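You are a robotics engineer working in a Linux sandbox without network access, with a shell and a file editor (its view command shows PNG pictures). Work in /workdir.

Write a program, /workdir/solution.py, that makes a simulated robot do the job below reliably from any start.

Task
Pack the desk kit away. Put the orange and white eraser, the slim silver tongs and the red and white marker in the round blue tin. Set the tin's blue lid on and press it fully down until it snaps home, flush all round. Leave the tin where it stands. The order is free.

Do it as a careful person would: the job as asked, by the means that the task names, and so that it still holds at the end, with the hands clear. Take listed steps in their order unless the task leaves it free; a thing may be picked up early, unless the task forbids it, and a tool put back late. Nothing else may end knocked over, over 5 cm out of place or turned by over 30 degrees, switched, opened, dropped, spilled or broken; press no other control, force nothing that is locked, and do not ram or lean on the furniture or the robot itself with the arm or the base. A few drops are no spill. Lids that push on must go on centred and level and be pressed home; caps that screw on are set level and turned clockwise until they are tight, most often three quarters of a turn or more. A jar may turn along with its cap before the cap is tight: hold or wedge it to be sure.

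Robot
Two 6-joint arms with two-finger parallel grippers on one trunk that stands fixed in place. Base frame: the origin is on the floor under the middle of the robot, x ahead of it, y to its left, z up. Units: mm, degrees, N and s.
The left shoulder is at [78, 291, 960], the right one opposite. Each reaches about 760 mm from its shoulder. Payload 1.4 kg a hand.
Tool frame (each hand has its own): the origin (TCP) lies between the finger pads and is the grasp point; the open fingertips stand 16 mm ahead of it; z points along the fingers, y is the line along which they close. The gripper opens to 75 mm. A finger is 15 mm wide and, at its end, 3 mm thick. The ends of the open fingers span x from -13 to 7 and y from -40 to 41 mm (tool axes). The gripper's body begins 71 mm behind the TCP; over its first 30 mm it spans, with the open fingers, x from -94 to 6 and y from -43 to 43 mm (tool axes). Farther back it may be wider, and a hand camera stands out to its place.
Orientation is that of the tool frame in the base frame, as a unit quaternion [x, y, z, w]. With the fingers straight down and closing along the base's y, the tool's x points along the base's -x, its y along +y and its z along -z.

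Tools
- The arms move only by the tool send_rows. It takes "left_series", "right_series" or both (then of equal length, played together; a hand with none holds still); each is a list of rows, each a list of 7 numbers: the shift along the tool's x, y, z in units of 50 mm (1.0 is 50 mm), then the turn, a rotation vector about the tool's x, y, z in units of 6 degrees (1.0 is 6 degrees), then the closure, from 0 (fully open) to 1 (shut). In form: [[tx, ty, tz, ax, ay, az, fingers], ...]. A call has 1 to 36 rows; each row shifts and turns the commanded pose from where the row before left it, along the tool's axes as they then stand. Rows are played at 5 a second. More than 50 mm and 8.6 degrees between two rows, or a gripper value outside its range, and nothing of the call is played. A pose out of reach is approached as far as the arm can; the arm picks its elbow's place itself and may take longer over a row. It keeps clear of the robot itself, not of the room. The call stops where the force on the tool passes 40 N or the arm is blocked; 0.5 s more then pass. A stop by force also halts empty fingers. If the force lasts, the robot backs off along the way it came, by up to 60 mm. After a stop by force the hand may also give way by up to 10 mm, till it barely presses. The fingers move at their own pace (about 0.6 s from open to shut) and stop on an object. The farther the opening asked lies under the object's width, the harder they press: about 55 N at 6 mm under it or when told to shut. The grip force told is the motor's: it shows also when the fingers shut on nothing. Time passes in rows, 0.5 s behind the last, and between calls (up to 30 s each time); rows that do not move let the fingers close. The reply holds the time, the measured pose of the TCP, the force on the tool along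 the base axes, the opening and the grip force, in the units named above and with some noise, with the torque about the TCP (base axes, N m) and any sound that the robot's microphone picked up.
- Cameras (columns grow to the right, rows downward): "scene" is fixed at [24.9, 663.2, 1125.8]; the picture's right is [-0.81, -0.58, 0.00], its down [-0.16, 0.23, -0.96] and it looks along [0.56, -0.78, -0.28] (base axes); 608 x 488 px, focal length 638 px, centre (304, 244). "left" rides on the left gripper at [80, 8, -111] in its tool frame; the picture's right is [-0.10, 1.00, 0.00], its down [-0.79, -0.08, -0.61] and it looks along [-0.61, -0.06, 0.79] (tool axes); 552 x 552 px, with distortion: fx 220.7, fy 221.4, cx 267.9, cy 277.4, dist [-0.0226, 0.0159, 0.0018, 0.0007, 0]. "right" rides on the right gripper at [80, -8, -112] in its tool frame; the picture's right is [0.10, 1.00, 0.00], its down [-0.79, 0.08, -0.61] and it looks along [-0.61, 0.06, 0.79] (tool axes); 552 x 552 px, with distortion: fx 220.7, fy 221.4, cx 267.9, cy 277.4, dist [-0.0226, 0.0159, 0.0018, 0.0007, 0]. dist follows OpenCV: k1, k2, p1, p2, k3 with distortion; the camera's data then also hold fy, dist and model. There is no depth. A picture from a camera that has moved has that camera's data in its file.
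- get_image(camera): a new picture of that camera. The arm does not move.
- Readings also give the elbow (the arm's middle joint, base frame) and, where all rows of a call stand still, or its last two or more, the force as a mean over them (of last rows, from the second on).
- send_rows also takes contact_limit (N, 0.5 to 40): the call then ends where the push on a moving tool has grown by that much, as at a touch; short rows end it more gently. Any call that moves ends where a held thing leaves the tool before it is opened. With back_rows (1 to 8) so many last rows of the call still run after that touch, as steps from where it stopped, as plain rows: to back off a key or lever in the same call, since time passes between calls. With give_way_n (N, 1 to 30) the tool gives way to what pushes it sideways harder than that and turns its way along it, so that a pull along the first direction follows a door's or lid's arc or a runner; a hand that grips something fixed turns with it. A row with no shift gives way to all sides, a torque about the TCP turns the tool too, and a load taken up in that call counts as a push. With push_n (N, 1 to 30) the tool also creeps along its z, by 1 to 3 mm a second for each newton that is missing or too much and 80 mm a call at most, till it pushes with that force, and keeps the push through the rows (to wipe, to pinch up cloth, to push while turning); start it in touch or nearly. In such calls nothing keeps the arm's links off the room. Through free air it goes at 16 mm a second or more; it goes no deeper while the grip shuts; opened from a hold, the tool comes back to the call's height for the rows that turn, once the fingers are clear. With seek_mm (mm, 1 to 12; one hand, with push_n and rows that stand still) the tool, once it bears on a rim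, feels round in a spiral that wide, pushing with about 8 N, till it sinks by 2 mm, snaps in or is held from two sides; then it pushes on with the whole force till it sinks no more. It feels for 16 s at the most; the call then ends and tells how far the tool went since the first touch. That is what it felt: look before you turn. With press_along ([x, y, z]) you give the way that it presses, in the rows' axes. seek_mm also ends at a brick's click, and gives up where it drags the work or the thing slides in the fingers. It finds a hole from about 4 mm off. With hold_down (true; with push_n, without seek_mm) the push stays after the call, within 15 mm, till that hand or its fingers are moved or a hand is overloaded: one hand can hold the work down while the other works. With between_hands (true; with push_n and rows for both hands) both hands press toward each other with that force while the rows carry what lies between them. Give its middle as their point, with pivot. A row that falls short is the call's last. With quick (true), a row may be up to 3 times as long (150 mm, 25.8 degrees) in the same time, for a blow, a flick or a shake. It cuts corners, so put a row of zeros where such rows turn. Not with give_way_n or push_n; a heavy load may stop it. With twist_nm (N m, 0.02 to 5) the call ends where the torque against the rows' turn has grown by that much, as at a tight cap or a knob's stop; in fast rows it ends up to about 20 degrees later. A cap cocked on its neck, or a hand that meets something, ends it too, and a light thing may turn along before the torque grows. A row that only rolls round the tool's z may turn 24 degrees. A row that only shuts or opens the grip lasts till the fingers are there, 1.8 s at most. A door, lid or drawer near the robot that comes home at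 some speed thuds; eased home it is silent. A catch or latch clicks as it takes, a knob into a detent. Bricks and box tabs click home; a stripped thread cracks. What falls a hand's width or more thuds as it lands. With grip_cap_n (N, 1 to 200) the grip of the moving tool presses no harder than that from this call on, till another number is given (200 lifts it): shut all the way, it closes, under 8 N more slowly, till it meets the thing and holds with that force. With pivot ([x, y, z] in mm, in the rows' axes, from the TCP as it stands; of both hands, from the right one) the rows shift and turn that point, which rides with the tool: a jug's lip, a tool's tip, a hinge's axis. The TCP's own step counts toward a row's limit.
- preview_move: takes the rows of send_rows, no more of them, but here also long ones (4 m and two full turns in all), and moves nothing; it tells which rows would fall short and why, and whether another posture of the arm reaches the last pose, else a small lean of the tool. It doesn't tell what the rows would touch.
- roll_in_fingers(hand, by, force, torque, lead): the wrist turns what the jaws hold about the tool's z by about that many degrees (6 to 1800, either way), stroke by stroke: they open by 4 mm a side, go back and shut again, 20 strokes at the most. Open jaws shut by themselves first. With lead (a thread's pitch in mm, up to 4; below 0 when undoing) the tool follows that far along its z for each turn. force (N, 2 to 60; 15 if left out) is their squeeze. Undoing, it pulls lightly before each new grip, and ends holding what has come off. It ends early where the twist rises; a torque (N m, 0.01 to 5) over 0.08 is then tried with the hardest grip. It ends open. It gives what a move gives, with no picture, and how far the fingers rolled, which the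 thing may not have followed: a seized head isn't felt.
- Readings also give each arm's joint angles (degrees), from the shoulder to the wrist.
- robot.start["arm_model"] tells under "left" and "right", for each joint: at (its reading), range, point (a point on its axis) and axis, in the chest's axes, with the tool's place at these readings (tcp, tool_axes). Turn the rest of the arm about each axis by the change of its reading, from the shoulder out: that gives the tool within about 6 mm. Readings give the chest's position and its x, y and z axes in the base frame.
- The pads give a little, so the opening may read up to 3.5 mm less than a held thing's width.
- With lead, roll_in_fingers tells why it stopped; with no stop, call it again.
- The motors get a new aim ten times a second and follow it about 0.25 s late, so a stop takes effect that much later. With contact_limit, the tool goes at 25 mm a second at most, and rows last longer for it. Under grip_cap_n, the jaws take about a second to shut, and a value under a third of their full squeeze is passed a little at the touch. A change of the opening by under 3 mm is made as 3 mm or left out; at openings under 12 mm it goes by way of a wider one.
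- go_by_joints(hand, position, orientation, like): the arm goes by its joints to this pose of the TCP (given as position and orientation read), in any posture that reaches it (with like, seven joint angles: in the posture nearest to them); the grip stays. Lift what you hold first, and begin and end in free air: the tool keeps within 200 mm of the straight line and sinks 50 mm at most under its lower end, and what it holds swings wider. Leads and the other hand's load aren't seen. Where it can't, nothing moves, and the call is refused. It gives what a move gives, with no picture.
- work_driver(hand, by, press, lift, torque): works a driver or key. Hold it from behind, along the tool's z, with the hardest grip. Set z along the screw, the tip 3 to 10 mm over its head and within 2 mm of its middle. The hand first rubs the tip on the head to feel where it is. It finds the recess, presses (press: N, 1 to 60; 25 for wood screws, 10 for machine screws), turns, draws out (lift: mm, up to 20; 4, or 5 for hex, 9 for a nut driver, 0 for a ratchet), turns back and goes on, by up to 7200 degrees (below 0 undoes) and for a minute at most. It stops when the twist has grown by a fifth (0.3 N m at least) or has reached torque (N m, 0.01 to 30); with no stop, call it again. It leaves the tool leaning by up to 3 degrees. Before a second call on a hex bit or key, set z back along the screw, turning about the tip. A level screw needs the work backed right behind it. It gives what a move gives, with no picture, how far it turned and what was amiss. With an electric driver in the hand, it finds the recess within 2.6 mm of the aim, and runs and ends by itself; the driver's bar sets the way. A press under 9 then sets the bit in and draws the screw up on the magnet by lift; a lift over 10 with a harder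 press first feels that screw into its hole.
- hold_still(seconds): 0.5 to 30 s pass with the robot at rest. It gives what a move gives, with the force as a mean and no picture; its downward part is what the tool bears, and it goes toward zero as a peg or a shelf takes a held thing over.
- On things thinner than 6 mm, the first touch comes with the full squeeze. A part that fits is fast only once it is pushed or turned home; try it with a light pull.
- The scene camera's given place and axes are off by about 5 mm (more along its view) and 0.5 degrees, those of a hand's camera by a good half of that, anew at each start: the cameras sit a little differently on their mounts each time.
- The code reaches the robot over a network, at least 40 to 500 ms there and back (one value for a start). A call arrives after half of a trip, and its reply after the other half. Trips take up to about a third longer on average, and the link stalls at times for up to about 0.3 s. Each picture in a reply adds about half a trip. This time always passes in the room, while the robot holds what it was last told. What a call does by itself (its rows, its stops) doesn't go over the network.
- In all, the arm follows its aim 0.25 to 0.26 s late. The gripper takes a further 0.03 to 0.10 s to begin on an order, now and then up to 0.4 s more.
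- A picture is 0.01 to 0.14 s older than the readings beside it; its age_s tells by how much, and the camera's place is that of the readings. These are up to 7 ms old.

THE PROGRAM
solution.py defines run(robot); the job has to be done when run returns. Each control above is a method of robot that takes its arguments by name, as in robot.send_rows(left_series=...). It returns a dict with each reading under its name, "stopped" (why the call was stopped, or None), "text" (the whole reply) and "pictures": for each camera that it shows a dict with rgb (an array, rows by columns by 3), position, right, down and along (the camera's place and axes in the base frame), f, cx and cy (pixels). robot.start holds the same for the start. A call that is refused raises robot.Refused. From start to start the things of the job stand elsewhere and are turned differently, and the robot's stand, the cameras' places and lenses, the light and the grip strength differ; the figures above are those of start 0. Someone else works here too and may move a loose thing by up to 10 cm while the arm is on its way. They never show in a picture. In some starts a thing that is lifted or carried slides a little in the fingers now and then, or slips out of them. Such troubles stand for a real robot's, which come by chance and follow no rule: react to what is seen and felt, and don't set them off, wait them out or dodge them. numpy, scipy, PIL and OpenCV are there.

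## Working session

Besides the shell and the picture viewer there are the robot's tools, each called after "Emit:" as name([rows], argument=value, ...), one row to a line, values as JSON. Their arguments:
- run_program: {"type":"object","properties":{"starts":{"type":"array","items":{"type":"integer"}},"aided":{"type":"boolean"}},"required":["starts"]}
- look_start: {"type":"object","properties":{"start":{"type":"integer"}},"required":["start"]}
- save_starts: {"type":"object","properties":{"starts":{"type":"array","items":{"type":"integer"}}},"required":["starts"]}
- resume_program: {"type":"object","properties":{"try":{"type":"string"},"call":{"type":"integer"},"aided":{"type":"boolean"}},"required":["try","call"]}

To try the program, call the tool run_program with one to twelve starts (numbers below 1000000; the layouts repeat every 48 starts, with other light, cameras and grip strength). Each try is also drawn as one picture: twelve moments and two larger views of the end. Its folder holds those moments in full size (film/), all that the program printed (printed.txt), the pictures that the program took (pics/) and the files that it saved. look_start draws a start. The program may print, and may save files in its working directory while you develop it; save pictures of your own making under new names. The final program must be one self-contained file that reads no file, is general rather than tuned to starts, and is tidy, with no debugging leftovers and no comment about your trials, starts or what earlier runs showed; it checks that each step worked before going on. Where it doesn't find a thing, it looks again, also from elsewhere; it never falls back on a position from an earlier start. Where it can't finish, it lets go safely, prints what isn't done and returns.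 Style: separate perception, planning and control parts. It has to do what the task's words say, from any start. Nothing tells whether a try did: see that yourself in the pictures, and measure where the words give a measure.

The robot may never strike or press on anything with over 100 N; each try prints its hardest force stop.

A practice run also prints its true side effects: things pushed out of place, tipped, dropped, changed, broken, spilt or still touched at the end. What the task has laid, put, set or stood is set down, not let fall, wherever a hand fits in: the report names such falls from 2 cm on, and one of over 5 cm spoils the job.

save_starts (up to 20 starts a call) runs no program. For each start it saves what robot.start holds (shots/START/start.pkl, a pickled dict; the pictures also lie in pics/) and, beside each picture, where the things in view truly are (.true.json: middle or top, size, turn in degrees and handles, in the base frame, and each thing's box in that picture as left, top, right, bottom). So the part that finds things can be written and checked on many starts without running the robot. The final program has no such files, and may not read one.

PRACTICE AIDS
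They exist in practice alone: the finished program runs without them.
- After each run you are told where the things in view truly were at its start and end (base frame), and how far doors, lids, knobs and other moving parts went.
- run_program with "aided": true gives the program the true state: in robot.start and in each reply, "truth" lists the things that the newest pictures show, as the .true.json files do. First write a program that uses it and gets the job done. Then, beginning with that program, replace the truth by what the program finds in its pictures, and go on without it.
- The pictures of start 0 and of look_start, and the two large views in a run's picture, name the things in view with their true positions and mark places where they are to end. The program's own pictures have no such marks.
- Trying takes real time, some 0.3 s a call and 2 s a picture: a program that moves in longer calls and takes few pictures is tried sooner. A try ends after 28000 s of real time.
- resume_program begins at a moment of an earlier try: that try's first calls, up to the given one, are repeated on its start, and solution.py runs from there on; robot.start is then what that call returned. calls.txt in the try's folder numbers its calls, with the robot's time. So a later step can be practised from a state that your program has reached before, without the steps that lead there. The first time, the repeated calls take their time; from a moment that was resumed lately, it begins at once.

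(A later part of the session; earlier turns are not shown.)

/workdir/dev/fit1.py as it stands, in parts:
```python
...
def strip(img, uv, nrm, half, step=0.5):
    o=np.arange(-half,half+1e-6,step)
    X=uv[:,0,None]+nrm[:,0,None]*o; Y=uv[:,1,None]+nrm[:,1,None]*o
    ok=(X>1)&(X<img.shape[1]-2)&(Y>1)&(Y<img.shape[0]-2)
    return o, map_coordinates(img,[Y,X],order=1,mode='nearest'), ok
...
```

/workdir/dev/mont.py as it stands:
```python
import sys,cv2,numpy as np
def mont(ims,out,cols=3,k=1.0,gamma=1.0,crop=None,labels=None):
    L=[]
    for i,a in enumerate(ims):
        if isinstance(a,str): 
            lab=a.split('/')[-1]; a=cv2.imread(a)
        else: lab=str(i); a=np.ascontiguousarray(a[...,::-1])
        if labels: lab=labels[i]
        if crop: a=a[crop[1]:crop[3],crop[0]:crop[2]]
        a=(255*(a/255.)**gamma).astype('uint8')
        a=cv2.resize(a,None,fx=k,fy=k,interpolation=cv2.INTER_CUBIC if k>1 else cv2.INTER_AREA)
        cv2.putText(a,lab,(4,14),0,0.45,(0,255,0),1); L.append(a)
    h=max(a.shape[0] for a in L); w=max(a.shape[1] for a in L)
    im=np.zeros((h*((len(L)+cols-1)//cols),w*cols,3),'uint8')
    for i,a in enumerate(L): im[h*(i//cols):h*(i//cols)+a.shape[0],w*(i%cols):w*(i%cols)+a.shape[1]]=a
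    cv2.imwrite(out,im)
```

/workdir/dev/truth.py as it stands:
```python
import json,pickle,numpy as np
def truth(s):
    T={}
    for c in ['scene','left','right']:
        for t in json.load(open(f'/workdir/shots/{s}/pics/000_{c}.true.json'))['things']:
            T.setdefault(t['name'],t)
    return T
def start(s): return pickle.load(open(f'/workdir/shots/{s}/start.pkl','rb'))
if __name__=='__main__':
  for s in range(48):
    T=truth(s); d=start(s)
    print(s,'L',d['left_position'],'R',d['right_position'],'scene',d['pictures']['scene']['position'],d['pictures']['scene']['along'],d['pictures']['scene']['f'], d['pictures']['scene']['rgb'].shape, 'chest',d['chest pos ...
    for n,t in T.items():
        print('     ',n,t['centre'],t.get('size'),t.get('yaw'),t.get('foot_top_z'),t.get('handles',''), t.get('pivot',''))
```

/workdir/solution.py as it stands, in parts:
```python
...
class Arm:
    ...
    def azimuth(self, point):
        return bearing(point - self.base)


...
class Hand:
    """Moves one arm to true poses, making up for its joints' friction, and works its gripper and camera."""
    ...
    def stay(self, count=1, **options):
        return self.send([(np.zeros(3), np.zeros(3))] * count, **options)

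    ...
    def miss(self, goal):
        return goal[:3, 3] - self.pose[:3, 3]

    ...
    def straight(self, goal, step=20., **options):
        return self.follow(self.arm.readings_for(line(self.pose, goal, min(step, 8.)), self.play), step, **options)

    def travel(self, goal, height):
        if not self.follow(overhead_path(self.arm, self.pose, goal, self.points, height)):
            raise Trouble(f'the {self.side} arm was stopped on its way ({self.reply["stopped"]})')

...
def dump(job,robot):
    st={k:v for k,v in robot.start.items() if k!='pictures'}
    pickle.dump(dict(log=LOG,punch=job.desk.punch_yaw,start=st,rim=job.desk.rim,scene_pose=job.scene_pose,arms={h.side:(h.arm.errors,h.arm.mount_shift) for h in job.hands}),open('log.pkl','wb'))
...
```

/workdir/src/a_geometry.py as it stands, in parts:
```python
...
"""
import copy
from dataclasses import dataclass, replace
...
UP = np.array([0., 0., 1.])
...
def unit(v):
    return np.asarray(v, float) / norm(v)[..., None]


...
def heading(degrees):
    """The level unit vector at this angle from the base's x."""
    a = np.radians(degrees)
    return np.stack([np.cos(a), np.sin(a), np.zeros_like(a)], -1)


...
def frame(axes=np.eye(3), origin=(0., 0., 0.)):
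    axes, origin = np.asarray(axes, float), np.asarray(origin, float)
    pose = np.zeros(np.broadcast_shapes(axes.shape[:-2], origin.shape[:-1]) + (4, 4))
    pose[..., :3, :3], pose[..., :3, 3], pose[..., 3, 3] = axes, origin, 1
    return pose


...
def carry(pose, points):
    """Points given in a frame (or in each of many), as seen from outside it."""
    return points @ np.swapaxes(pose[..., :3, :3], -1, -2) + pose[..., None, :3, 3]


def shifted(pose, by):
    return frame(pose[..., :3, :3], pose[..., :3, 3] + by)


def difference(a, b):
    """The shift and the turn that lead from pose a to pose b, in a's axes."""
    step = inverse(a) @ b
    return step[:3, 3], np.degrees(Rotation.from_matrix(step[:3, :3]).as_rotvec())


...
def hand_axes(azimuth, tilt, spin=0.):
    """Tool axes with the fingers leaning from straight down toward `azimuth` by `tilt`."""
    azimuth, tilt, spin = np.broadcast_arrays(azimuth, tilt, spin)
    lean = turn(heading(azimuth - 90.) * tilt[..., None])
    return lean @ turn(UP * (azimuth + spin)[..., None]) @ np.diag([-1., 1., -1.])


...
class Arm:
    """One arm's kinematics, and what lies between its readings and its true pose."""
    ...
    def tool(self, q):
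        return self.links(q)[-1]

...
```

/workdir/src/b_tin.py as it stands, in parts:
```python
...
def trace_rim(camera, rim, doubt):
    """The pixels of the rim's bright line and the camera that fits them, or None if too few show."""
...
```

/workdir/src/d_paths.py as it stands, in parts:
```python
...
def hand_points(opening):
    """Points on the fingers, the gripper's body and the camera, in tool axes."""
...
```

```bash
cd /workdir && cat > exp/e10.py <<'E'

def run(robot):
    hand=Hand(robot,'left'); arm=hand.arm
    out=open('log.txt','w')
    def prev(pose):
        s,r=difference(arm.tool(hand.aim),pose)
        return robot.preview_move(left_series=[[*map(float,np.r_[s/50,r/6]),0.]])
    first=True
    for az in (0,50,-40):
      for z in (735,800):
        for tilt in (-20,0,20,40):
          for spin in (0,45,90):
            lo,hi=100,420; why=''
            for _ in range(5):
                d=(lo+hi)/2; p=arm.base*[1,1,0]+d*heading(float(az))+z*UP
                r=prev(frame(hand_axes(float(az),float(tilt),float(spin)),p))
                if first: print({k:v for k,v in r.items()}); first=False
                t=r['text']
                bad='short' in t and 'no row' not in t.lower()
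                print(az,z,tilt,spin,d,t.replace('\n',' | ')[:300],file=out)
                if bad: lo=d
                else: hi=d
            if az and spin: break
    goal=frame(hand_axes(2.,18.),[287,308,728])
    hand.travel(shifted(goal,60*UP),830)
    print(hand.reply['text'])
    hand.straight(goal,5)
    print(hand.reply['text'],hand.miss(goal),hand.aim-hand.q)
    hand.stay(2)
    print(hand.reply['text'],hand.miss(goal),hand.aim-hand.q)
    hand.straight(shifted(goal,60*UP),10)
    print(hand.reply['text'],hand.miss(shifted(goal,60*UP)),hand.aim-hand.q)
E
sed -i 's/^import copy$/import copy/' src/a_geometry.py; (cat src/*.py; echo 'def note(*a): pass'; cat exp/e10.py) > solution.py; python3 -m py_compile solution.py
```

```text
(no output)
```

Emit:
run_program(starts=[0], aided=true)

```text
start 0: the program ran to its end; ended at 49 s after 284 calls; force stops 0; side effects: none; picture: runs/019_start0/film.png
truly, at the start (base frame, mm): eraser middle [448.0, -50.0, 731.0], turned 104.0 degrees; stamp tin middle [605.0, -50.0, 767.0], turned 180.0 degrees; stamp tongs middle [445.0, 165.0, 726.0], turned 86.0 degrees; marker pen middle [590.0, 200.0, 734.0], turned -67.0 degrees; lid middle [555.0, -290.0, 742.0], turned 180.0 degrees; stamp tongs leg middle [455.0, 164.0, 731.0], turned to -0.0 degrees (shut 0.0, open 4.0); hole punch lever middle [625.0, -40.0, 787.0], turned to -0.0 degrees (shut 0.0, open 16.0)
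truly, at the end (base frame, mm): eraser middle [448.0, -50.0, 731.0], turned 104.0 degrees; stamp tin middle [605.0, -50.0, 767.0], turned 180.0 degrees; stamp tongs middle [445.0, 165.0, 726.0], turned 86.0 degrees; marker pen middle [590.0, 200.0, 734.0], turned -67.0 degrees; lid middle [555.0, -290.0, 742.0], turned 180.0 degrees; stamp tongs leg middle [455.0, 164.0, 731.0], turned to -0.0 degrees (shut 0.0, open 4.0)
truly, parts that move: stamp tongs leg turns from 0 (shut) to 4 (open) degrees: -0 at the start, -0 to -0 on the way, -0 at the end; hole punch lever turns from 0 (shut) to 16 (open) degrees: -0 at the start, -0 to -0 on the way, -0 at the end
arm would meet the robot's body; short by 7.0 mm and 1.0 degrees)
right_position: [255.9, -467.6, 999.1]
right_orientation: [0.002, 1.0, -0.007, 0.0]
right_wrist_force: [-0.6, -0.5, 0.4]
right_torque: [0.01, -0.01, 0.0]
right_opening: 74.9
right_finger_force: 0.1
right_joint angles: [-34.6, 4.1, 0.0, 96.0, 79.4, 90.7, -34.3]
right_elbow: [91.9, -322.1, 1223.0]
left joints allow a turn about the tool's z of: [120.0, -120.0]
chest position: [-0.0, -0.1, 960.0]
chest axes: [[1.0, 0.0, 0.0], [0.0, 1.0, 0.0], [0.0, 0.0, 1.0]] [ 2.52902263e+00  1.34972875e-02 -5.85435602e+01] [ -0.06463009  17.6269915    3.56222447 -21.00790321  -0.53713581
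  -0.39214654]
time: 47.8
left_position: [284.2, 306.8, 785.0]
left_orientation: [-0.02, 0.988, 0.001, 0.152]
left_wrist_force: [0.7, 0.1, 2.6]
left_mean force: [-0.07, -0.61, 2.29]
left_torque: [0.04, 0.05, -0.02]
left_opening: 74.9
left_finger_force: 0.2
left_joint angles: [-1.9, 3.3, 0.0, 151.5, 7.7, 89.9, 0.4]
left_elbow: [95.1, 301.2, 1224.1]
right_position: [255.9, -467.6, 999.1]
right_orientation: [0.002, 1.0, -0.007, 0.0]
right_wrist_force: [0.1, -0.1, 0.3]
right_mean force: [-0.13, 0.08, -0.07]
right_torque: [-0.03, -0.02, -0.02]
right_opening: 74.9
right_finger_force: 0.0
right_joint angles: [-34.6, 4.1, 0.0, 96.0, 79.4, 90.7, -34.3]
right_elbow: [91.9, -322.1, 1223.0]
left joints allow a turn about the tool's z of: [120.0, -120.0]
chest position: [-0.0, -0.1, 960.0]
chest axes: [[1.0, 0.0, 0.0], [0.0, 1.0, 0.0], [0.0, 0.0, 1.0]] [  2.52899689  -0.08634323 -58.54433463] [ -0.03815497  17.62630585   3.56298424 -21.00802773  -0.52917952
  -0.36689516]
time: 48.9
left_position: [285.9, 307.1, 843.9]
left_orientation: [-0.019, 0.987, 0.001, 0.163]
left_wrist_force: [0.0, -0.9, -3.1]
left_torque: [0.01, -0.12, 0.0]
left_opening: 74.9
left_finger_force: 0.1
left_joint angles: [-2.0, -9.3, 0.0, 145.4, 25.2, 89.8, 0.3]
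left_elbow: [37.0, 299.1, 1220.9]
right_position: [255.9, -467.6, 999.1]
right_orientation: [0.002, 1.0, -0.007, 0.0]
right_wrist_force: [-0.5, 0.1, -0.5]
right_torque: [0.03, 0.0, 0.02]
right_opening: 74.9
right_finger_force: 0.0
right_joint angles: [-34.6, 4.1, 0.0, 96.0, 79.4, 90.7, -34.3]
right_elbow: [91.9, -322.1, 1223.0]
left joints allow a turn about the tool's z of: [130.0, -130.0]
chest position: [-0.0, -0.1, 960.0]
chest axes: [[1.0, 0.0, 0.0], [0.0, 1.0, 0.0], [0.0, 0.0, 1.0]] [  1.58670868   0.34304617 -57.51605445] [ -0.21126814  11.57976916   6.45735304 -18.02753521  -0.50931602
  -0.31037825]
```

```bash
cd /workdir && grep -v -E "^(right|chest|left_(wrist|torque|open|finger|orient|elbow|mean))" runs/019_start0/printed.txt | cut -c1-330; python3 - <<'E'
L=open('/workdir/runs/019_start0/log.txt').read().splitlines()
for l in L[:6]: print(l[:260])
for l in L[4::5]: print(l[:130])
E
```

```text
{'stopped': None, 'text': 'every row is in reach', 'every row is in reach': '', 'truth': [{'name': 'eraser', 'centre': [448.0, -50.0, 731.0], 'size': [62.0, 22.0, 12.0], 'yaw': 104.0, 'tilt': 0, 'foot_top_z': [725.0, 737.0]}, {'name': 'stamp tin', 'centre': [605.0, -50.0, 767.0], 'size': [196.0, 196.0, 85.0], 'yaw': 180.0, 'tilt
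time: 45.9
left_position: [284.3, 306.8, 785.0]
left_joint angles: [-1.9, 3.3, 0.0, 151.5, 7.6, 89.9, 0.4]
left joints allow a turn about the tool's z of: [120.0, -120.0]
time: 46.7
left_position: [284.2, 306.7, 785.0]
left_joint angles: [-1.9, 3.3, 0.0, 151.5, 7.7, 89.9, 0.4]
left hand out of reach, approached as far as the arm can: row 1 (row 1: the arm would meet the robot's body; short by 7.0 mm and 1.0 degrees)
left joints allow a turn about the tool's z of: [120.0, -120.0]
  -0.39214654]
time: 47.8
left_position: [284.2, 306.8, 785.0]
left_joint angles: [-1.9, 3.3, 0.0, 151.5, 7.7, 89.9, 0.4]
left joints allow a turn about the tool's z of: [120.0, -120.0]
  -0.36689516]
time: 48.9
left_position: [285.9, 307.1, 843.9]
left_joint angles: [-2.0, -9.3, 0.0, 145.4, 25.2, 89.8, 0.3]
left joints allow a turn about the tool's z of: [130.0, -130.0]
  -0.31037825]
0 735 -20 0 260.0 every row is in reach
0 735 -20 0 180.0 every row is in reach
0 735 -20 0 140.0 every row is in reach
0 735 -20 0 120.0 every row is in reach
0 735 -20 0 110.0 every row is in reach
0 735 -20 45 260.0 every row is in reach
0 735 -20 0 110.0 every row is in reach
0 735 -20 45 130.0 left hand would fall short: row 1 (row 1: the arm would meet the robot's body; short by 3.0 mm and 0.0 degrees;
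0 735 -20 90 150.0 every row is in reach
0 735 0 0 210.0 every row is in reach
0 735 0 45 190.0 every row is in reach
0 735 0 90 170.0 every row is in reach
0 735 20 0 250.0 every row is in reach
0 735 20 45 230.0 every row is in reach
0 735 20 90 190.0 every row is in reach
0 735 40 0 250.0 left hand would fall short: row 1 (row 1: the arm would meet the robot's body; short by 82.0 mm and 10.0 degrees;
0 735 40 45 250.0 every row is in reach
0 735 40 90 250.0 every row is in reach
0 800 -20 0 110.0 left hand would fall short: row 1 (row 1: the arm would meet the robot's body; short by 37.0 mm and 2.0 degrees;
0 800 -20 45 130.0 left hand would fall short: row 1 (row 1: the arm would meet the robot's body; short by 20.0 mm and 3.0 degrees
0 800 -20 90 150.0 every row is in reach
0 800 0 0 150.0 left hand would fall short: row 1 (row 1: the arm would meet the robot's body; short by 46.0 mm and 0.0 degrees; n
0 800 0 45 150.0 every row is in reach
0 800 0 90 170.0 every row is in reach
0 800 20 0 170.0 left hand would fall short: row 1 (row 1: the arm would meet the robot's body; short by 81.0 mm and 5.0 degrees; 
0 800 20 45 170.0 every row is in reach
0 800 20 90 190.0 every row is in reach
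0 800 40 0 250.0 left hand would fall short: row 1 (row 1: the arm would meet the robot's body; short by 29.0 mm and 4.0 degrees; 
0 800 40 45 250.0 every row is in reach
0 800 40 90 250.0 every row is in reach
50 735 -20 0 190.0 every row is in reach
50 735 -20 45 210.0 left hand would fall short: row 1 (row 1: the arm would meet the robot's body; short by 79.0 mm and 17.0 degre
50 735 0 0 270.0 every row is in reach
50 735 0 45 230.0 left hand would fall short: row 1 (row 1: the arm would meet the robot's body; short by 93.0 mm and 20.0 degrees
50 735 20 0 330.0 every row is in reach
50 735 20 45 250.0 left hand would fall short: row 1 (row 1: the arm would meet the robot's body; short by 109.0 mm and 23.0 degre
50 735 40 0 350.0 left hand would fall short: row 1 (row 1: the arm would meet the robot's body; short by 122.0 mm and 16.0 degree
50 735 40 45 290.0 every row is in reach
50 800 -20 0 190.0 left hand would fall short: row 1 (row 1: the arm would meet the robot's body; short by 56.0 mm and 8.0 degrees
50 800 -20 45 210.0 left hand would fall short: row 1 (row 1: the arm would meet the robot's body; short by 50.0 mm and 12.0 degre
50 800 0 0 190.0 left hand would fall short: row 1 (row 1: the arm would meet the robot's body; short by 62.0 mm and 8.0 degrees; 
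50 800 0 45 230.0 every row is in reach
50 800 20 0 230.0 left hand would fall short: row 1 (row 1: the arm would meet the robot's body; short by 129.0 mm and 17.0 degree
50 800 20 45 250.0 every row is in reach
50 800 40 0 350.0 every row is in reach
50 800 40 45 270.0 every row is in reach
-40 735 -20 0 170.0 left hand would fall short: row 1 (row 1: the arm would meet the robot's body; short by 4.0 mm and 1.0 degrees
-40 735 -20 45 210.0 every row is in reach
-40 735 0 0 230.0 left hand would fall short: row 1 (row 1: the arm would meet the robot's body; short by 8.0 mm and 1.0 degrees; 
-40 735 0 45 270.0 every row is in reach
-40 735 20 0 270.0 left hand would fall short: row 1 (row 1: the arm would meet the robot's body; short by 36.0 mm and 6.0 degrees
-40 735 20 45 310.0 every row is in reach
-40 735 40 0 290.0 left hand would fall short: row 1 (row 1: the arm would meet the robot's body; short by 73.0 mm and 14.0 degree
-40 735 40 45 330.0 every row is in reach
-40 800 -20 0 170.0 left hand would fall short: row 1 (row 1: the arm would meet the robot's body; short by 15.0 mm and 3.0 degree
-40 800 -20 45 150.0 every row is in reach
-40 800 0 0 190.0 left hand would fall short: row 1 (row 1: the arm would meet the robot's body; short by 3.0 mm and 0.0 degrees; 
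-40 800 0 45 150.0 every row is in reach
-40 800 20 0 210.0 left hand would fall short: row 1 (row 1: the arm would meet the robot's body; short by 4.0 mm and 1.0 degrees;
-40 800 20 45 190.0 left hand would fall short: row 1 (row 1: the arm would meet the robot's body; short by 5.0 mm and 0.0 degrees
-40 800 40 0 290.0 left hand would fall short: row 1 (row 1: the arm would meet the robot's body; short by 23.0 mm and 6.0 degrees
-40 800 40 45 330.0 every row is in reach
```

```bash
cd /workdir && cat > dev/t65.py <<'E'
from lib import *
arm=Arm(start(0),'left')
rows=[]
for l in open('/workdir/runs/019_start0/log.txt'):
    w=l.split(); az,z,tilt,spin,d=map(float,w[:5]); ok='every' in l
    if not ok and 'body' not in l: print(l[:200]); continue
    P=frame(hand_axes(az,tilt,spin),arm.base*[1,1,0]+d*heading(az)+z*UP)
    rows.append((P,ok,l[:150]))
pts=hand_points(75.)
res=[]
for X in np.arange(80,200,5):
  for Z in np.arange(840,940,5):
    for Y in (400,450,500,550,600,900):
      g=np.array([np.max((carry(P,pts)-[X,Y,Z]),1).min() for P,_,_ in rows]); ok=np.array([o for _,o,_ in rows])
      res.append((((g>0)!=ok).sum(),X,Y,Z))
res.sort(); print(res[:10],len(rows))
_,X,Y,Z=res[0]
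for P,o,l in rows:
    g=np.max((carry(P,pts)-[X,Y,Z]),1).min()
    if (g>0)!=o: print(round(g),l.strip())
E
cd dev && python3 t65.py
```

```text
0 735 40 90 180.0 left hand would fall short: row 1 (row 1: joint 3 at its end (1 is at the shoulder); short by 77.0 mm and 22.0 degrees; no clear posture reaches the last pose from here; it does with
0 735 40 90 220.0 left hand would fall short: row 1 (row 1: joint 3 at its end (1 is at the shoulder); short by 46.0 mm and 14.0 degrees; no clear posture reaches the last pose from here; it does with
0 800 40 90 220.0 left hand would fall short: row 1 (row 1: joint 3 at its end (1 is at the shoulder); short by 18.0 mm and 7.0 degrees; no clear posture reaches the last pose from here; it does with 
0 800 40 90 240.0 left hand would fall short: row 1 (row 1: joint 3 at its end (1 is at the shoulder); short by 4.0 mm and 1.0 degrees; no clear posture reaches the last pose from here; it does with t
[(np.int64(43), np.int64(155), 450, np.int64(860)), (np.int64(44), np.int64(155), 450, np.int64(845)), (np.int64(44), np.int64(155), 450, np.int64(855)), (np.int64(44), np.int64(155), 500, np.int64(845)), (np.int64(44), np.int64(155), 500, np.int64(855)), (np.int64(44), np.int64(155), 500, np.int64(860)), (np.int64(44), np.int64(160), 450, np.int64(845)), (np.int64(45), np.int64(155), 450, np.int64(850)), (np.int64(45), np.int64(155), 450, np.int64(865)), (np.int64(45), np.int64(155), 500, np.int64(850))] 276
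0 0 735 -20 90 140.0 left hand would fall short: row 1 (row 1: the arm would meet the robot's body; short by 22.0 mm and 6.0 degrees; no clear posture r
0 0 735 20 90 180.0 left hand would fall short: row 1 (row 1: the arm would meet the robot's body; short by 30.0 mm and 8.0 degrees; another posture of
-8 0 735 40 0 260.0 every row is in reach
-5 0 735 40 45 250.0 every row is in reach
38 0 735 40 90 240.0 left hand would fall short: row 1 (row 1: the arm would meet the robot's body; short by 3.0 mm and 1.0 degrees; no clear posture rea
3 0 800 -20 0 110.0 left hand would fall short: row 1 (row 1: the arm would meet the robot's body; short by 37.0 mm and 2.0 degrees; no clear posture re
0 0 800 -20 90 140.0 left hand would fall short: row 1 (row 1: the arm would meet the robot's body; short by 24.0 mm and 8.0 degrees; no clear posture r
39 0 800 0 0 140.0 left hand would fall short: row 1 (row 1: the arm would meet the robot's body; short by 65.0 mm and 0.0 degrees; no clear posture reac
49 0 800 0 0 150.0 left hand would fall short: row 1 (row 1: the arm would meet the robot's body; short by 46.0 mm and 0.0 degrees; no clear posture reac
0 0 800 0 90 160.0 left hand would fall short: row 1 (row 1: the arm would meet the robot's body; short by 15.0 mm and 5.0 degrees; no clear posture rea
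6 0 800 20 0 140.0 left hand would fall short: row 1 (row 1: the arm would meet the robot's body; short by 105.0 mm and 8.0 degrees; no clear posture re
6 0 800 20 0 160.0 left hand would fall short: row 1 (row 1: the arm would meet the robot's body; short by 92.0 mm and 6.0 degrees; no clear posture rea
6 0 800 20 0 170.0 left hand would fall short: row 1 (row 1: the arm would meet the robot's body; short by 81.0 mm and 5.0 degrees; no clear posture rea
0 0 800 20 90 180.0 left hand would fall short: row 1 (row 1: the arm would meet the robot's body; short by 21.0 mm and 7.0 degrees; no clear posture re
-8 0 800 40 0 260.0 every row is in reach
-5 0 800 40 45 250.0 every row is in reach
3 50 735 -20 0 180.0 left hand would fall short: row 1 (row 1: the arm would meet the robot's body; short by 76.0 mm and 10.0 degrees; another posture o
-6 50 735 0 0 270.0 every row is in reach
7 50 735 0 45 220.0 left hand would fall short: row 1 (row 1: the arm would meet the robot's body; short by 109.0 mm and 24.0 degrees; another posture o
14 50 735 0 45 230.0 left hand would fall short: row 1 (row 1: the arm would meet the robot's body; short by 93.0 mm and 20.0 degrees; another posture of
7 50 735 20 45 250.0 left hand would fall short: row 1 (row 1: the arm would meet the robot's body; short by 109.0 mm and 23.0 degrees; another posture
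3 50 735 40 0 350.0 left hand would fall short: row 1 (row 1: the arm would meet the robot's body; short by 122.0 mm and 16.0 degrees; another posture o
11 50 735 40 45 280.0 left hand would fall short: row 1 (row 1: the arm would meet the robot's body; short by 117.0 mm and 25.0 degrees; another posture
3 50 800 -20 0 180.0 left hand would fall short: row 1 (row 1: the arm would meet the robot's body; short by 69.0 mm and 10.0 degrees; another posture o
11 50 800 -20 0 190.0 left hand would fall short: row 1 (row 1: the arm would meet the robot's body; short by 56.0 mm and 8.0 degrees; another posture of
7 50 800 0 0 180.0 left hand would fall short: row 1 (row 1: the arm would meet the robot's body; short by 112.0 mm and 15.0 degrees; another posture of
11 50 800 0 0 190.0 left hand would fall short: row 1 (row 1: the arm would meet the robot's body; short by 62.0 mm and 8.0 degrees; another posture of t
7 50 800 0 45 220.0 left hand would fall short: row 1 (row 1: the arm would meet the robot's body; short by 59.0 mm and 14.0 degrees; another posture of
6 50 800 20 0 220.0 left hand would fall short: row 1 (row 1: the arm would meet the robot's body; short by 142.0 mm and 19.0 degrees; another posture o
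6 50 800 20 0 230.0 left hand would fall short: row 1 (row 1: the arm would meet the robot's body; short by 129.0 mm and 17.0 degrees; another posture o
7 50 800 20 45 240.0 left hand would fall short: row 1 (row 1: the arm would meet the robot's body; short by 65.0 mm and 15.0 degrees; another posture o
-2 -40 735 -20 45 210.0 every row is in reach
-7 -40 735 0 0 240.0 every row is in reach
-8 -40 735 20 0 280.0 every row is in reach
-11 -40 735 40 0 300.0 every row is in reach
-5 -40 735 40 45 330.0 every row is in reach
4 -40 800 0 0 190.0 left hand would fall short: row 1 (row 1: the arm would meet the robot's body; short by 3.0 mm and 0.0 degrees; no clear posture rea
1 -40 800 0 45 140.0 left hand would fall short: row 1 (row 1: the arm would meet the robot's body; short by 14.0 mm and 0.0 degrees; no clear posture r
2 -40 800 20 0 210.0 left hand would fall short: row 1 (row 1: the arm would meet the robot's body; short by 4.0 mm and 1.0 degrees; no clear posture re
11 -40 800 20 45 180.0 left hand would fall short: row 1 (row 1: the arm would meet the robot's body; short by 11.0 mm and 1.0 degrees; no clear posture
11 -40 800 20 45 190.0 left hand would fall short: row 1 (row 1: the arm would meet the robot's body; short by 5.0 mm and 0.0 degrees; no clear posture r
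-11 -40 800 40 0 300.0 every row is in reach
-4 -40 800 40 45 330.0 every row is in reach
```

```bash
cd /workdir && cat > exp/e10.py <<'E'

import pickle
def run(robot):
    hand=Hand(robot,'left'); arm=hand.arm; rnd=np.random.default_rng(1); out=[]
    cur=arm.tool(hand.aim)
    for n in range(260):
        y=rnd.uniform(0,620); z=rnd.uniform(730,800)
        way=np.array([-1.,0,0]); a=np.array([400.,y,z])
        if n%4==3: way=np.array([0,-1.,0]); a=np.array([rnd.uniform(100,220),720,z])
        b=a+way*(330 if n%4<3 else 400)
        ax=hand_axes(arm.azimuth(a+way*200),rnd.uniform(-15,25),rnd.uniform(-75,75))
        P=[cur,frame(ax,a+UP*200),frame(ax,a),frame(ax,b)]
        rows=[[*map(float,np.r_[s/50,r/6]),0.] for s,r in (difference(p,q) for p,q in zip(P,P[1:]))]
        out.append((P[2],P[3],robot.preview_move(left_series=rows)['text']))
    pickle.dump(out,open('probe.pkl','wb'))
E
(cat src/*.py; echo 'def note(*a): pass'; cat exp/e10.py) > solution.py; python3 -m py_compile solution.py
```

```text
(no output)
```

Emit:
run_program(starts=[0], aided=true)

```text
start 0: the program ran to its end; ended at 40 s after 260 calls; force stops 0; side effects: none; picture: runs/020_start0/film.png
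truly, at the start (base frame, mm): eraser middle [448.0, -50.0, 731.0], turned 104.0 degrees; stamp tin middle [605.0, -50.0, 767.0], turned 180.0 degrees; stamp tongs middle [445.0, 165.0, 726.0], turned 86.0 degrees; marker pen middle [590.0, 200.0, 734.0], turned -67.0 degrees; lid middle [555.0, -290.0, 742.0], turned 180.0 degrees; stamp tongs leg middle [455.0, 164.0, 731.0], turned to -0.0 degrees (shut 0.0, open 4.0); hole punch lever middle [625.0, -40.0, 787.0], turned to -0.0 degrees (shut 0.0, open 16.0)
truly, at the end (base frame, mm): eraser middle [448.0, -50.0, 731.0], turned 104.0 degrees; stamp tin middle [605.0, -50.0, 767.0], turned 180.0 degrees; stamp tongs middle [445.0, 165.0, 726.0], turned 86.0 degrees; marker pen middle [590.0, 200.0, 734.0], turned -67.0 degrees; lid middle [555.0, -290.0, 742.0], turned 180.0 degrees; stamp tongs leg middle [455.0, 164.0, 731.0], turned to -0.0 degrees (shut 0.0, open 4.0); hole punch lever middle [625.0, -40.0, 787.0], turned to -0.0 degrees (shut 0.0, open 16.0)
truly, parts that move: stamp tongs leg turns from 0 (shut) to 4 (open) degrees: -0 at the start, -0 to -0 on the way, -0 at the end; hole punch lever turns from 0 (shut) to 16 (open) degrees: -0 at the start, -0 to -0 on the way, -0 at the end
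```

```bash
cd /workdir && cat > dev/t66.py <<'E'
from lib import *
import re
arm=Arm(start(0),'left')
O=pickle.load(open('/workdir/runs/020_start0/probe.pkl','rb'))
C=[];free=[]
for a,b,t in O:
    m=re.search(r"\(row (\d): (.*?); short by ([\d.]+) mm and ([\d.]+)",t)
    if not m: free.append((a,b)); continue
    if m[1]=='3' and 'body' in m[2]:
        way=unit((b-a)[:3,3]); C.append((shifted(b,-way*float(m[3])),way,float(m[4])))
print(len(C),len(free),O[0][2][:400])
pts=hand_points(75.)
for P,way,ang in sorted(C,key=lambda c:(c[1][0],c[0][1,3]))[::3]:
    W=carry(P,pts); 
    k=W[:,0].argmin() if way[0] else W[:,1].argmin()
    print(way[:2],'tcp',P[:3,3],'nearest',W[k],'tool',pts[k],ang)
E
cd dev && python3 t66.py
```

```text
168 21 left hand would fall short: row 1, 3 (row 1: joint 4 at its end (1 is at the shoulder); short by 112.0 mm and 41.0 degrees; no clear posture reaches the last pose from here)
[-1.  0.] tcp [269.    3.6 748.4] nearest [169.  -44.8 816.4] tool [-97.  -54.3 -68. ] 0.0
[-1.  0.] tcp [236.   22.3 733.1] nearest [160.9  45.  786. ] tool [  6.  -65.5 -68. ] 0.0
[-1.  0.] tcp [185.   50.6 789.9] nearest [ 54.9  76.3 909. ] tool [ 107.  -21. -141.] 0.0
[-1.  0.] tcp [284.   70.9 769.6] nearest [166.9  53.6 824. ] tool [-97.  -54.3 -68. ] 0.0
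[-1.  0.] tcp [226.   79.7 766.7] nearest [143.1 172.7 894.3] tool [ 107.  -21. -141.] 0.0
[-1.  0.] tcp [235.   85.1 762.4] nearest [147.3 204.7 861.3] tool [ 107.  -21. -141.] 0.0
[-1.  0.] tcp [241.  100.6 787.5] nearest [166.2 124.3 840.3] tool [  6.  -65.5 -68. ] 0.0
[-1.  0.] tcp [246.  115.3 789.8] nearest [129.3 209.5 886.1] tool [ 107.  -21. -141.] 0.0
[-1.  0.] tcp [239.  128.  760.4] nearest [153.7 251.8 856.3] tool [ 107.  -21. -141.] 0.0
[-1.  0.] tcp [197.  145.4 780.1] nearest [ 82.3 173.5 913.6] tool [ 107.  -21. -141.] 0.0
[-1.  0.] tcp [181.  162.5 789.4] nearest [ 58.2 195.8 914.3] tool [ 107.   21. -141.] 0.0
[-1.  0.] tcp [273.  168.5 776.5] nearest [169.1 114.9 834.1] tool [-97.  -54.3 -68. ] 0.0
[-1.  0.] tcp [266.  177.6 796.3] nearest [121.4 224.9 889.2] tool [ 107.  -21. -141.] 0.0
[-1.  0.] tcp [240.  184.5 757.1] nearest [172.3 102.2 808.8] tool [-92.3 -53.7 -51.2] 0.0
[-1.  0.] tcp [257.  193.3 759.6] nearest [142.6 286.4 859.8] tool [ 107.  -21. -141.] 0.0
[-1.  0.] tcp [216.  208.9 778.3] nearest [148.4 278.1 898.3] tool [ 107.  -21. -109.] 0.0
[-1.  0.] tcp [227.  226.3 761.4] nearest [161.6 227.9 829.7] tool [  6.  -65.5 -68. ] 0.0
[-1.  0.] tcp [234.  239.1 769.2] nearest [143.  331.5 891.5] tool [ 107.  -21. -141.] 0.0
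[-1.  0.] tcp [219.  247.6 796.3] nearest [ 86.8 249.9 915.8] tool [ 107.  -21. -141.] 0.0
[-1.  0.] tcp [211.  252.9 763.9] nearest [104.3 207.9 899.4] tool [ 107.   21. -141.] 0.0
[-1.  0.] tcp [246.  262.7 744.3] nearest [143.9 279.4 858.6] tool [ 107.  -21. -109.] 0.0
[-1.  0.] tcp [205.  270.5 786.5] nearest [120.9 214.6 903. ] tool [ 107.   21. -109.] 0.0
[-1.  0.] tcp [231. 277. 756.] nearest [157.2 366.9 891.2] tool [ 107.  -21. -141.] 0.0
[-1.  0.] tcp [271.  284.8 734.4] nearest [157.9 223.9 857.9] tool [ 107.   21. -141.] 0.0
[-1.  0.] tcp [215.  306.3 766.6] nearest [ 96.1 310.2 899.3] tool [ 107.   21. -141.] 0.0
[-1.  0.] tcp [234.  311.4 732.6] nearest [147.6 318.6 860.1] tool [ 107.   21. -109.] 0.0
[-1.  0.] tcp [184.  326.9 769.5] nearest [ 88.  339.2 889.6] tool [ 107.  -21. -109.] 0.0
[-1.  0.] tcp [301.  337.1 743.7] nearest [146.  347.9 831. ] tool [ 107.  -21. -141.] 0.0
[-1.  0.] tcp [291.  340.7 731.9] nearest [152.2 310.9 839.7] tool [ 107.   21. -141.] 0.0
[-1.  0.] tcp [180.  357.3 786.4] nearest [ 78.8 358.9 902.7] tool [ 107.  -21. -109.] 0.0
[-1.  0.] tcp [231.  372.6 736.9] nearest [169.4 413.9 807.3] tool [-45.5  61.3 -68. ] 0.0
[-1.  0.] tcp [262.  390.8 755.4] nearest [135.  420.8 876.8] tool [ 107.  -21. -141.] 0.0
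[-1.  0.] tcp [158.  406.8 794.1] nearest [ 53.3 381.8 904.5] tool [ 107.   21. -109.] 0.0
[-1.  0.] tcp [230.  428.6 788.3] nearest [147.3 502.7 856.4] tool [-97.   54.3 -68. ] 0.0
[-1.  0.] tcp [190.  444.8 749.3] nearest [ 96.2 479.3 866.7] tool [ 107.  -21. -109.] 0.0
[-1.  0.] tcp [174.  449.4 767.9] nearest [ 71.  441.5 882.4] tool [ 107.  -21. -109.] 0.0
[-1.  0.] tcp [201.  466.3 755.1] nearest [ 70.2 452.7 875.4] tool [ 107.  -21. -141.] 0.0
[-1.  0.] tcp [269.  470.1 755.2] nearest [152.1 411.1 876.1] tool [ 107.   21. -141.] 0.0
[-1.  0.] tcp [126.  484.5 738.3] nearest [ 34.7 448.9 857.3] tool [ 107.   21. -109.] 0.0
[-1.  0.] tcp [253.  488.2 755.2] nearest [142.8 433.8 884.3] tool [ 107.   21. -141.] 0.0
[-1.  0.] tcp [226.  508.9 746.6] nearest [150.4 501.7 803. ] tool [  6.   65.5 -68. ] 0.0
[-1.  0.] tcp [224.  519.4 730.7] nearest [157.7 531.3 797.1] tool [  6.   65.5 -68. ] 0.0
[ 0. -1.] tcp [214.4 423.  787.9] nearest [135.9 298.5 888.4] tool [ 107.  -21. -141.] 0.0
[ 0. -1.] tcp [193. 465. 798.] nearest [167.8 325.  905.5] tool [ 107.   21. -141.] 0.0
[ 0. -1.] tcp [195.6 473.  796.8] nearest [198.4 342.1 917.8] tool [ 107.   21. -141.] 0.0
[ 0. -1.] tcp [144.2 485.  775.5] nearest [190.5 372.9 906.1] tool [ 107.   21. -141.] 0.0
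[ 0. -1.] tcp [175.8 492.  744.1] nearest [205.1 358.7 858.7] tool [ 107.   21. -141.] 0.0
[ 0. -1.] tcp [171.4 498.  739.9] nearest [ 57.9 411.7 846.9] tool [ 107.  -21. -141.] 0.0
[ 0. -1.] tcp [138.2 505.  785.5] nearest [ 76.2 378.7 894.9] tool [ 107.  -21. -141.] 0.0
[ 0. -1.] tcp [117.8 513.  782.7] nearest [111.3 367.2 885. ] tool [ 107.   21. -141.] 0.0
[ 0. -1.] tcp [166.4 516.  755.3] nearest [241.7 423.7 808.3] tool [-97.  -54.3 -68. ] 0.0
[ 0. -1.] tcp [120.9 521.  751.3] nearest [ 75.6 410.4 883.5] tool [ 107.  -21. -141.] 0.0
[ 0. -1.] tcp [187.  529.  756.6] nearest [121.2 412.  873.9] tool [ 107.  -21. -141.] 0.0
[ 0. -1.] tcp [113.9 535.  766.1] nearest [139.7 408.3 888.8] tool [ 107.   21. -141.] 0.0
[ 0. -1.] tcp [171.4 549.  744.9] nearest [179.5 426.8 874.3] tool [ 107.  -21. -141.] 0.0
[ 0. -1.] tcp [146.5 561.  769.3] nearest [143.5 418.6 876.5] tool [ 107.  -21. -141.] 0.0
```

```bash
cd /workdir
ls exp; sed -n 1,60p exp/common.py | cut -c1-220; grep -n "" runs/018_start20/calls.txt | sed -n 170,190p; cat runs/018_start20/calls.txt | head -3
```

```text
common.py
e1.py
e10.py
e2.py
e3.py
e4.py
e5.py
e6.py
e7.py
e8.py
e9.py
log.py

import pickle, time
np.set_printoptions(precision=1, suppress=True, linewidth=200)
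LOG=[]
def dump(name='log.pkl'): pickle.dump(LOG,open(name,'wb'))
def tr(r): return {t['name']:t for t in r.get('truth',[])}
CAL=[(260,30,0,-65),(330,35,-50,-35),(230,45,0,0),(330,15,0,10),(330,35,50,35),(260,30,0,65),(220,40,25,20),(240,40,-25,-10)]
def setup(robot,sides=('left','right')):
    H={s:Hand(robot,s) for s in ('left','right')}
    T=tr(robot.start); rim=np.r_[T['stamp tin']['centre'][:2],810.]
    for h in H.values(): h.travel(rest_pose(h.arm),870)
    for s in sides:
        h=H[s]; V=[]
        for d,t,sw,sp in CAL:
            p=raised(h.arm,viewpoint(h.arm,rim,d,t,sw,sp),h.points,870)
            h.travel(p,865); h.stay(); V.append(h.look())
        h.arm.mount_shift=mount_shift(V)
        S=[(v,r[0]) for v in V for r in [trace_rim(v.placed(),rim,9)] if r]
        print(s,len(S),calibrate(h.arm,S,rim),h.arm.mount_shift,h.arm.errors/h.arm.SPREAD)
        h.travel(rest_pose(h.arm),870)
    return H,rim,T
def brief(h,tag,names=('lid','stamp tin')):
    r=h.reply; s=h.side; T=tr(r); txt=[l for l in r['text'].split('\n') if not l.startswith(('left','right','chest','time'))]
    print(tag,'t',r['time'],'tcp',h.pose[:3,3],'F',r.get(s+'_mean force',r[s+'_wrist_force']),'open',h.opening,'grip',r[s+'_finger_force'],txt)
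def peek(robot,names,cam='scene'):
    r=robot.get_image(camera=cam); T=tr(r)
    print('    truth',[(n,T[n]['centre'],T[n].get('tilt'),T[n].get('yaw'),T[n].get('foot_top_z')) for n in names if n in T]); return T
_note0=Hand._note
def _note(self,reply):
    _note0(self,reply)
    txt=[l for l in reply.get('text','').split('\n') if l and not l.startswith(('left','right','chest','time'))]
    if (txt or reply.get('stopped')) and reply['time']>0: print('   !!',self.side,reply['time'],reply['stopped'],[t[:230] for t in txt])
Hand._note=_note
def jac(a,q):
    P=a.tool(q); return np.array([np.r_[(a.tool(q+.01*e)-P)[:3,3]/1000,P[:3,:3]@np.radians(difference(P,a.tool(q+.01*e))[1])]/np.radians(.01) for e in np.eye(6)]).T
def torques(h):
    r=h.reply; s=h.side; return -jac(h.arm,h.q).T@np.r_[r.get(s+'_mean force',r[s+'_wrist_force']),r[s+'_torque']]
def grab_lid(robot,h,T,tilt=35.):
    a=h.arm; knob=np.r_[T['lid']['centre'][:2],753.]
    R=hand_axes(a.azimuth(knob),tilt); G=frame(R,knob-R@[-2,0,7])
    h.set_opening(50); h.travel(shifted(G,40*UP),850); h.straight(shifted(G,10*UP),10); h.settle(shifted(G,10*UP)); h.straight(shifted(G,-3*UP),5)
    h.set_opening(0); h.stay(2); held=inverse(h.pose)@frame(np.eye(3),knob-28*UP)
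    h.straight(within_reach(a,shifted(G,125*UP)),15); return held,knob
NAMES={'eraser':'eraser','marker':'marker pen','tongs':'stamp tongs'}
def true_desk(T):
    d=Desk(np.r_[T['stamp tin']['centre'][:2],810.],T['stamp tin']['yaw']-180.,np.r_[T['lid']['centre'][:2],725.] if 'lid' in T else None,{})
    for k,n,o in ((ERASER,'eraser',0),(MARKER,'marker pen',0),(TONGS,'stamp tongs',90)):
        if n in T: d.things[k]=Thing(k,np.array(T[n]['centre'],float)+(2.5*UP if k is TONGS else 0),T[n]['yaw']+o)
    return d
def rel(d,t): return (inverse(d.punch)@np.r_[t['centre'],1])[:3],t['yaw'],t['tilt'],t['foot_top_z']
170:170 256.4 s send_rows
171:171 256.5 s get_image
172:172 256.7 s get_image
173:173 257.8 s send_rows
174:174 258.7 s send_rows
175:175 259.5 s send_rows
176:176 260.3 s send_rows
177:177 260.4 s get_image
178:178 262.1 s send_rows
179:179 263.1 s send_rows
180:180 264.1 s send_rows
181:181 265.1 s send_rows
182:182 266.4 s send_rows
183:183 267.5 s send_rows
184:184 267.6 s get_image
185:185 268.5 s send_rows
186:186 269.5 s send_rows
187:187 271.0 s send_rows
188:188 272.0 s send_rows
189:189 274.1 s send_rows
190:190 275.1 s send_rows
1 3.0 s send_rows
2 4.9 s send_rows
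3 5.7 s send_rows
```

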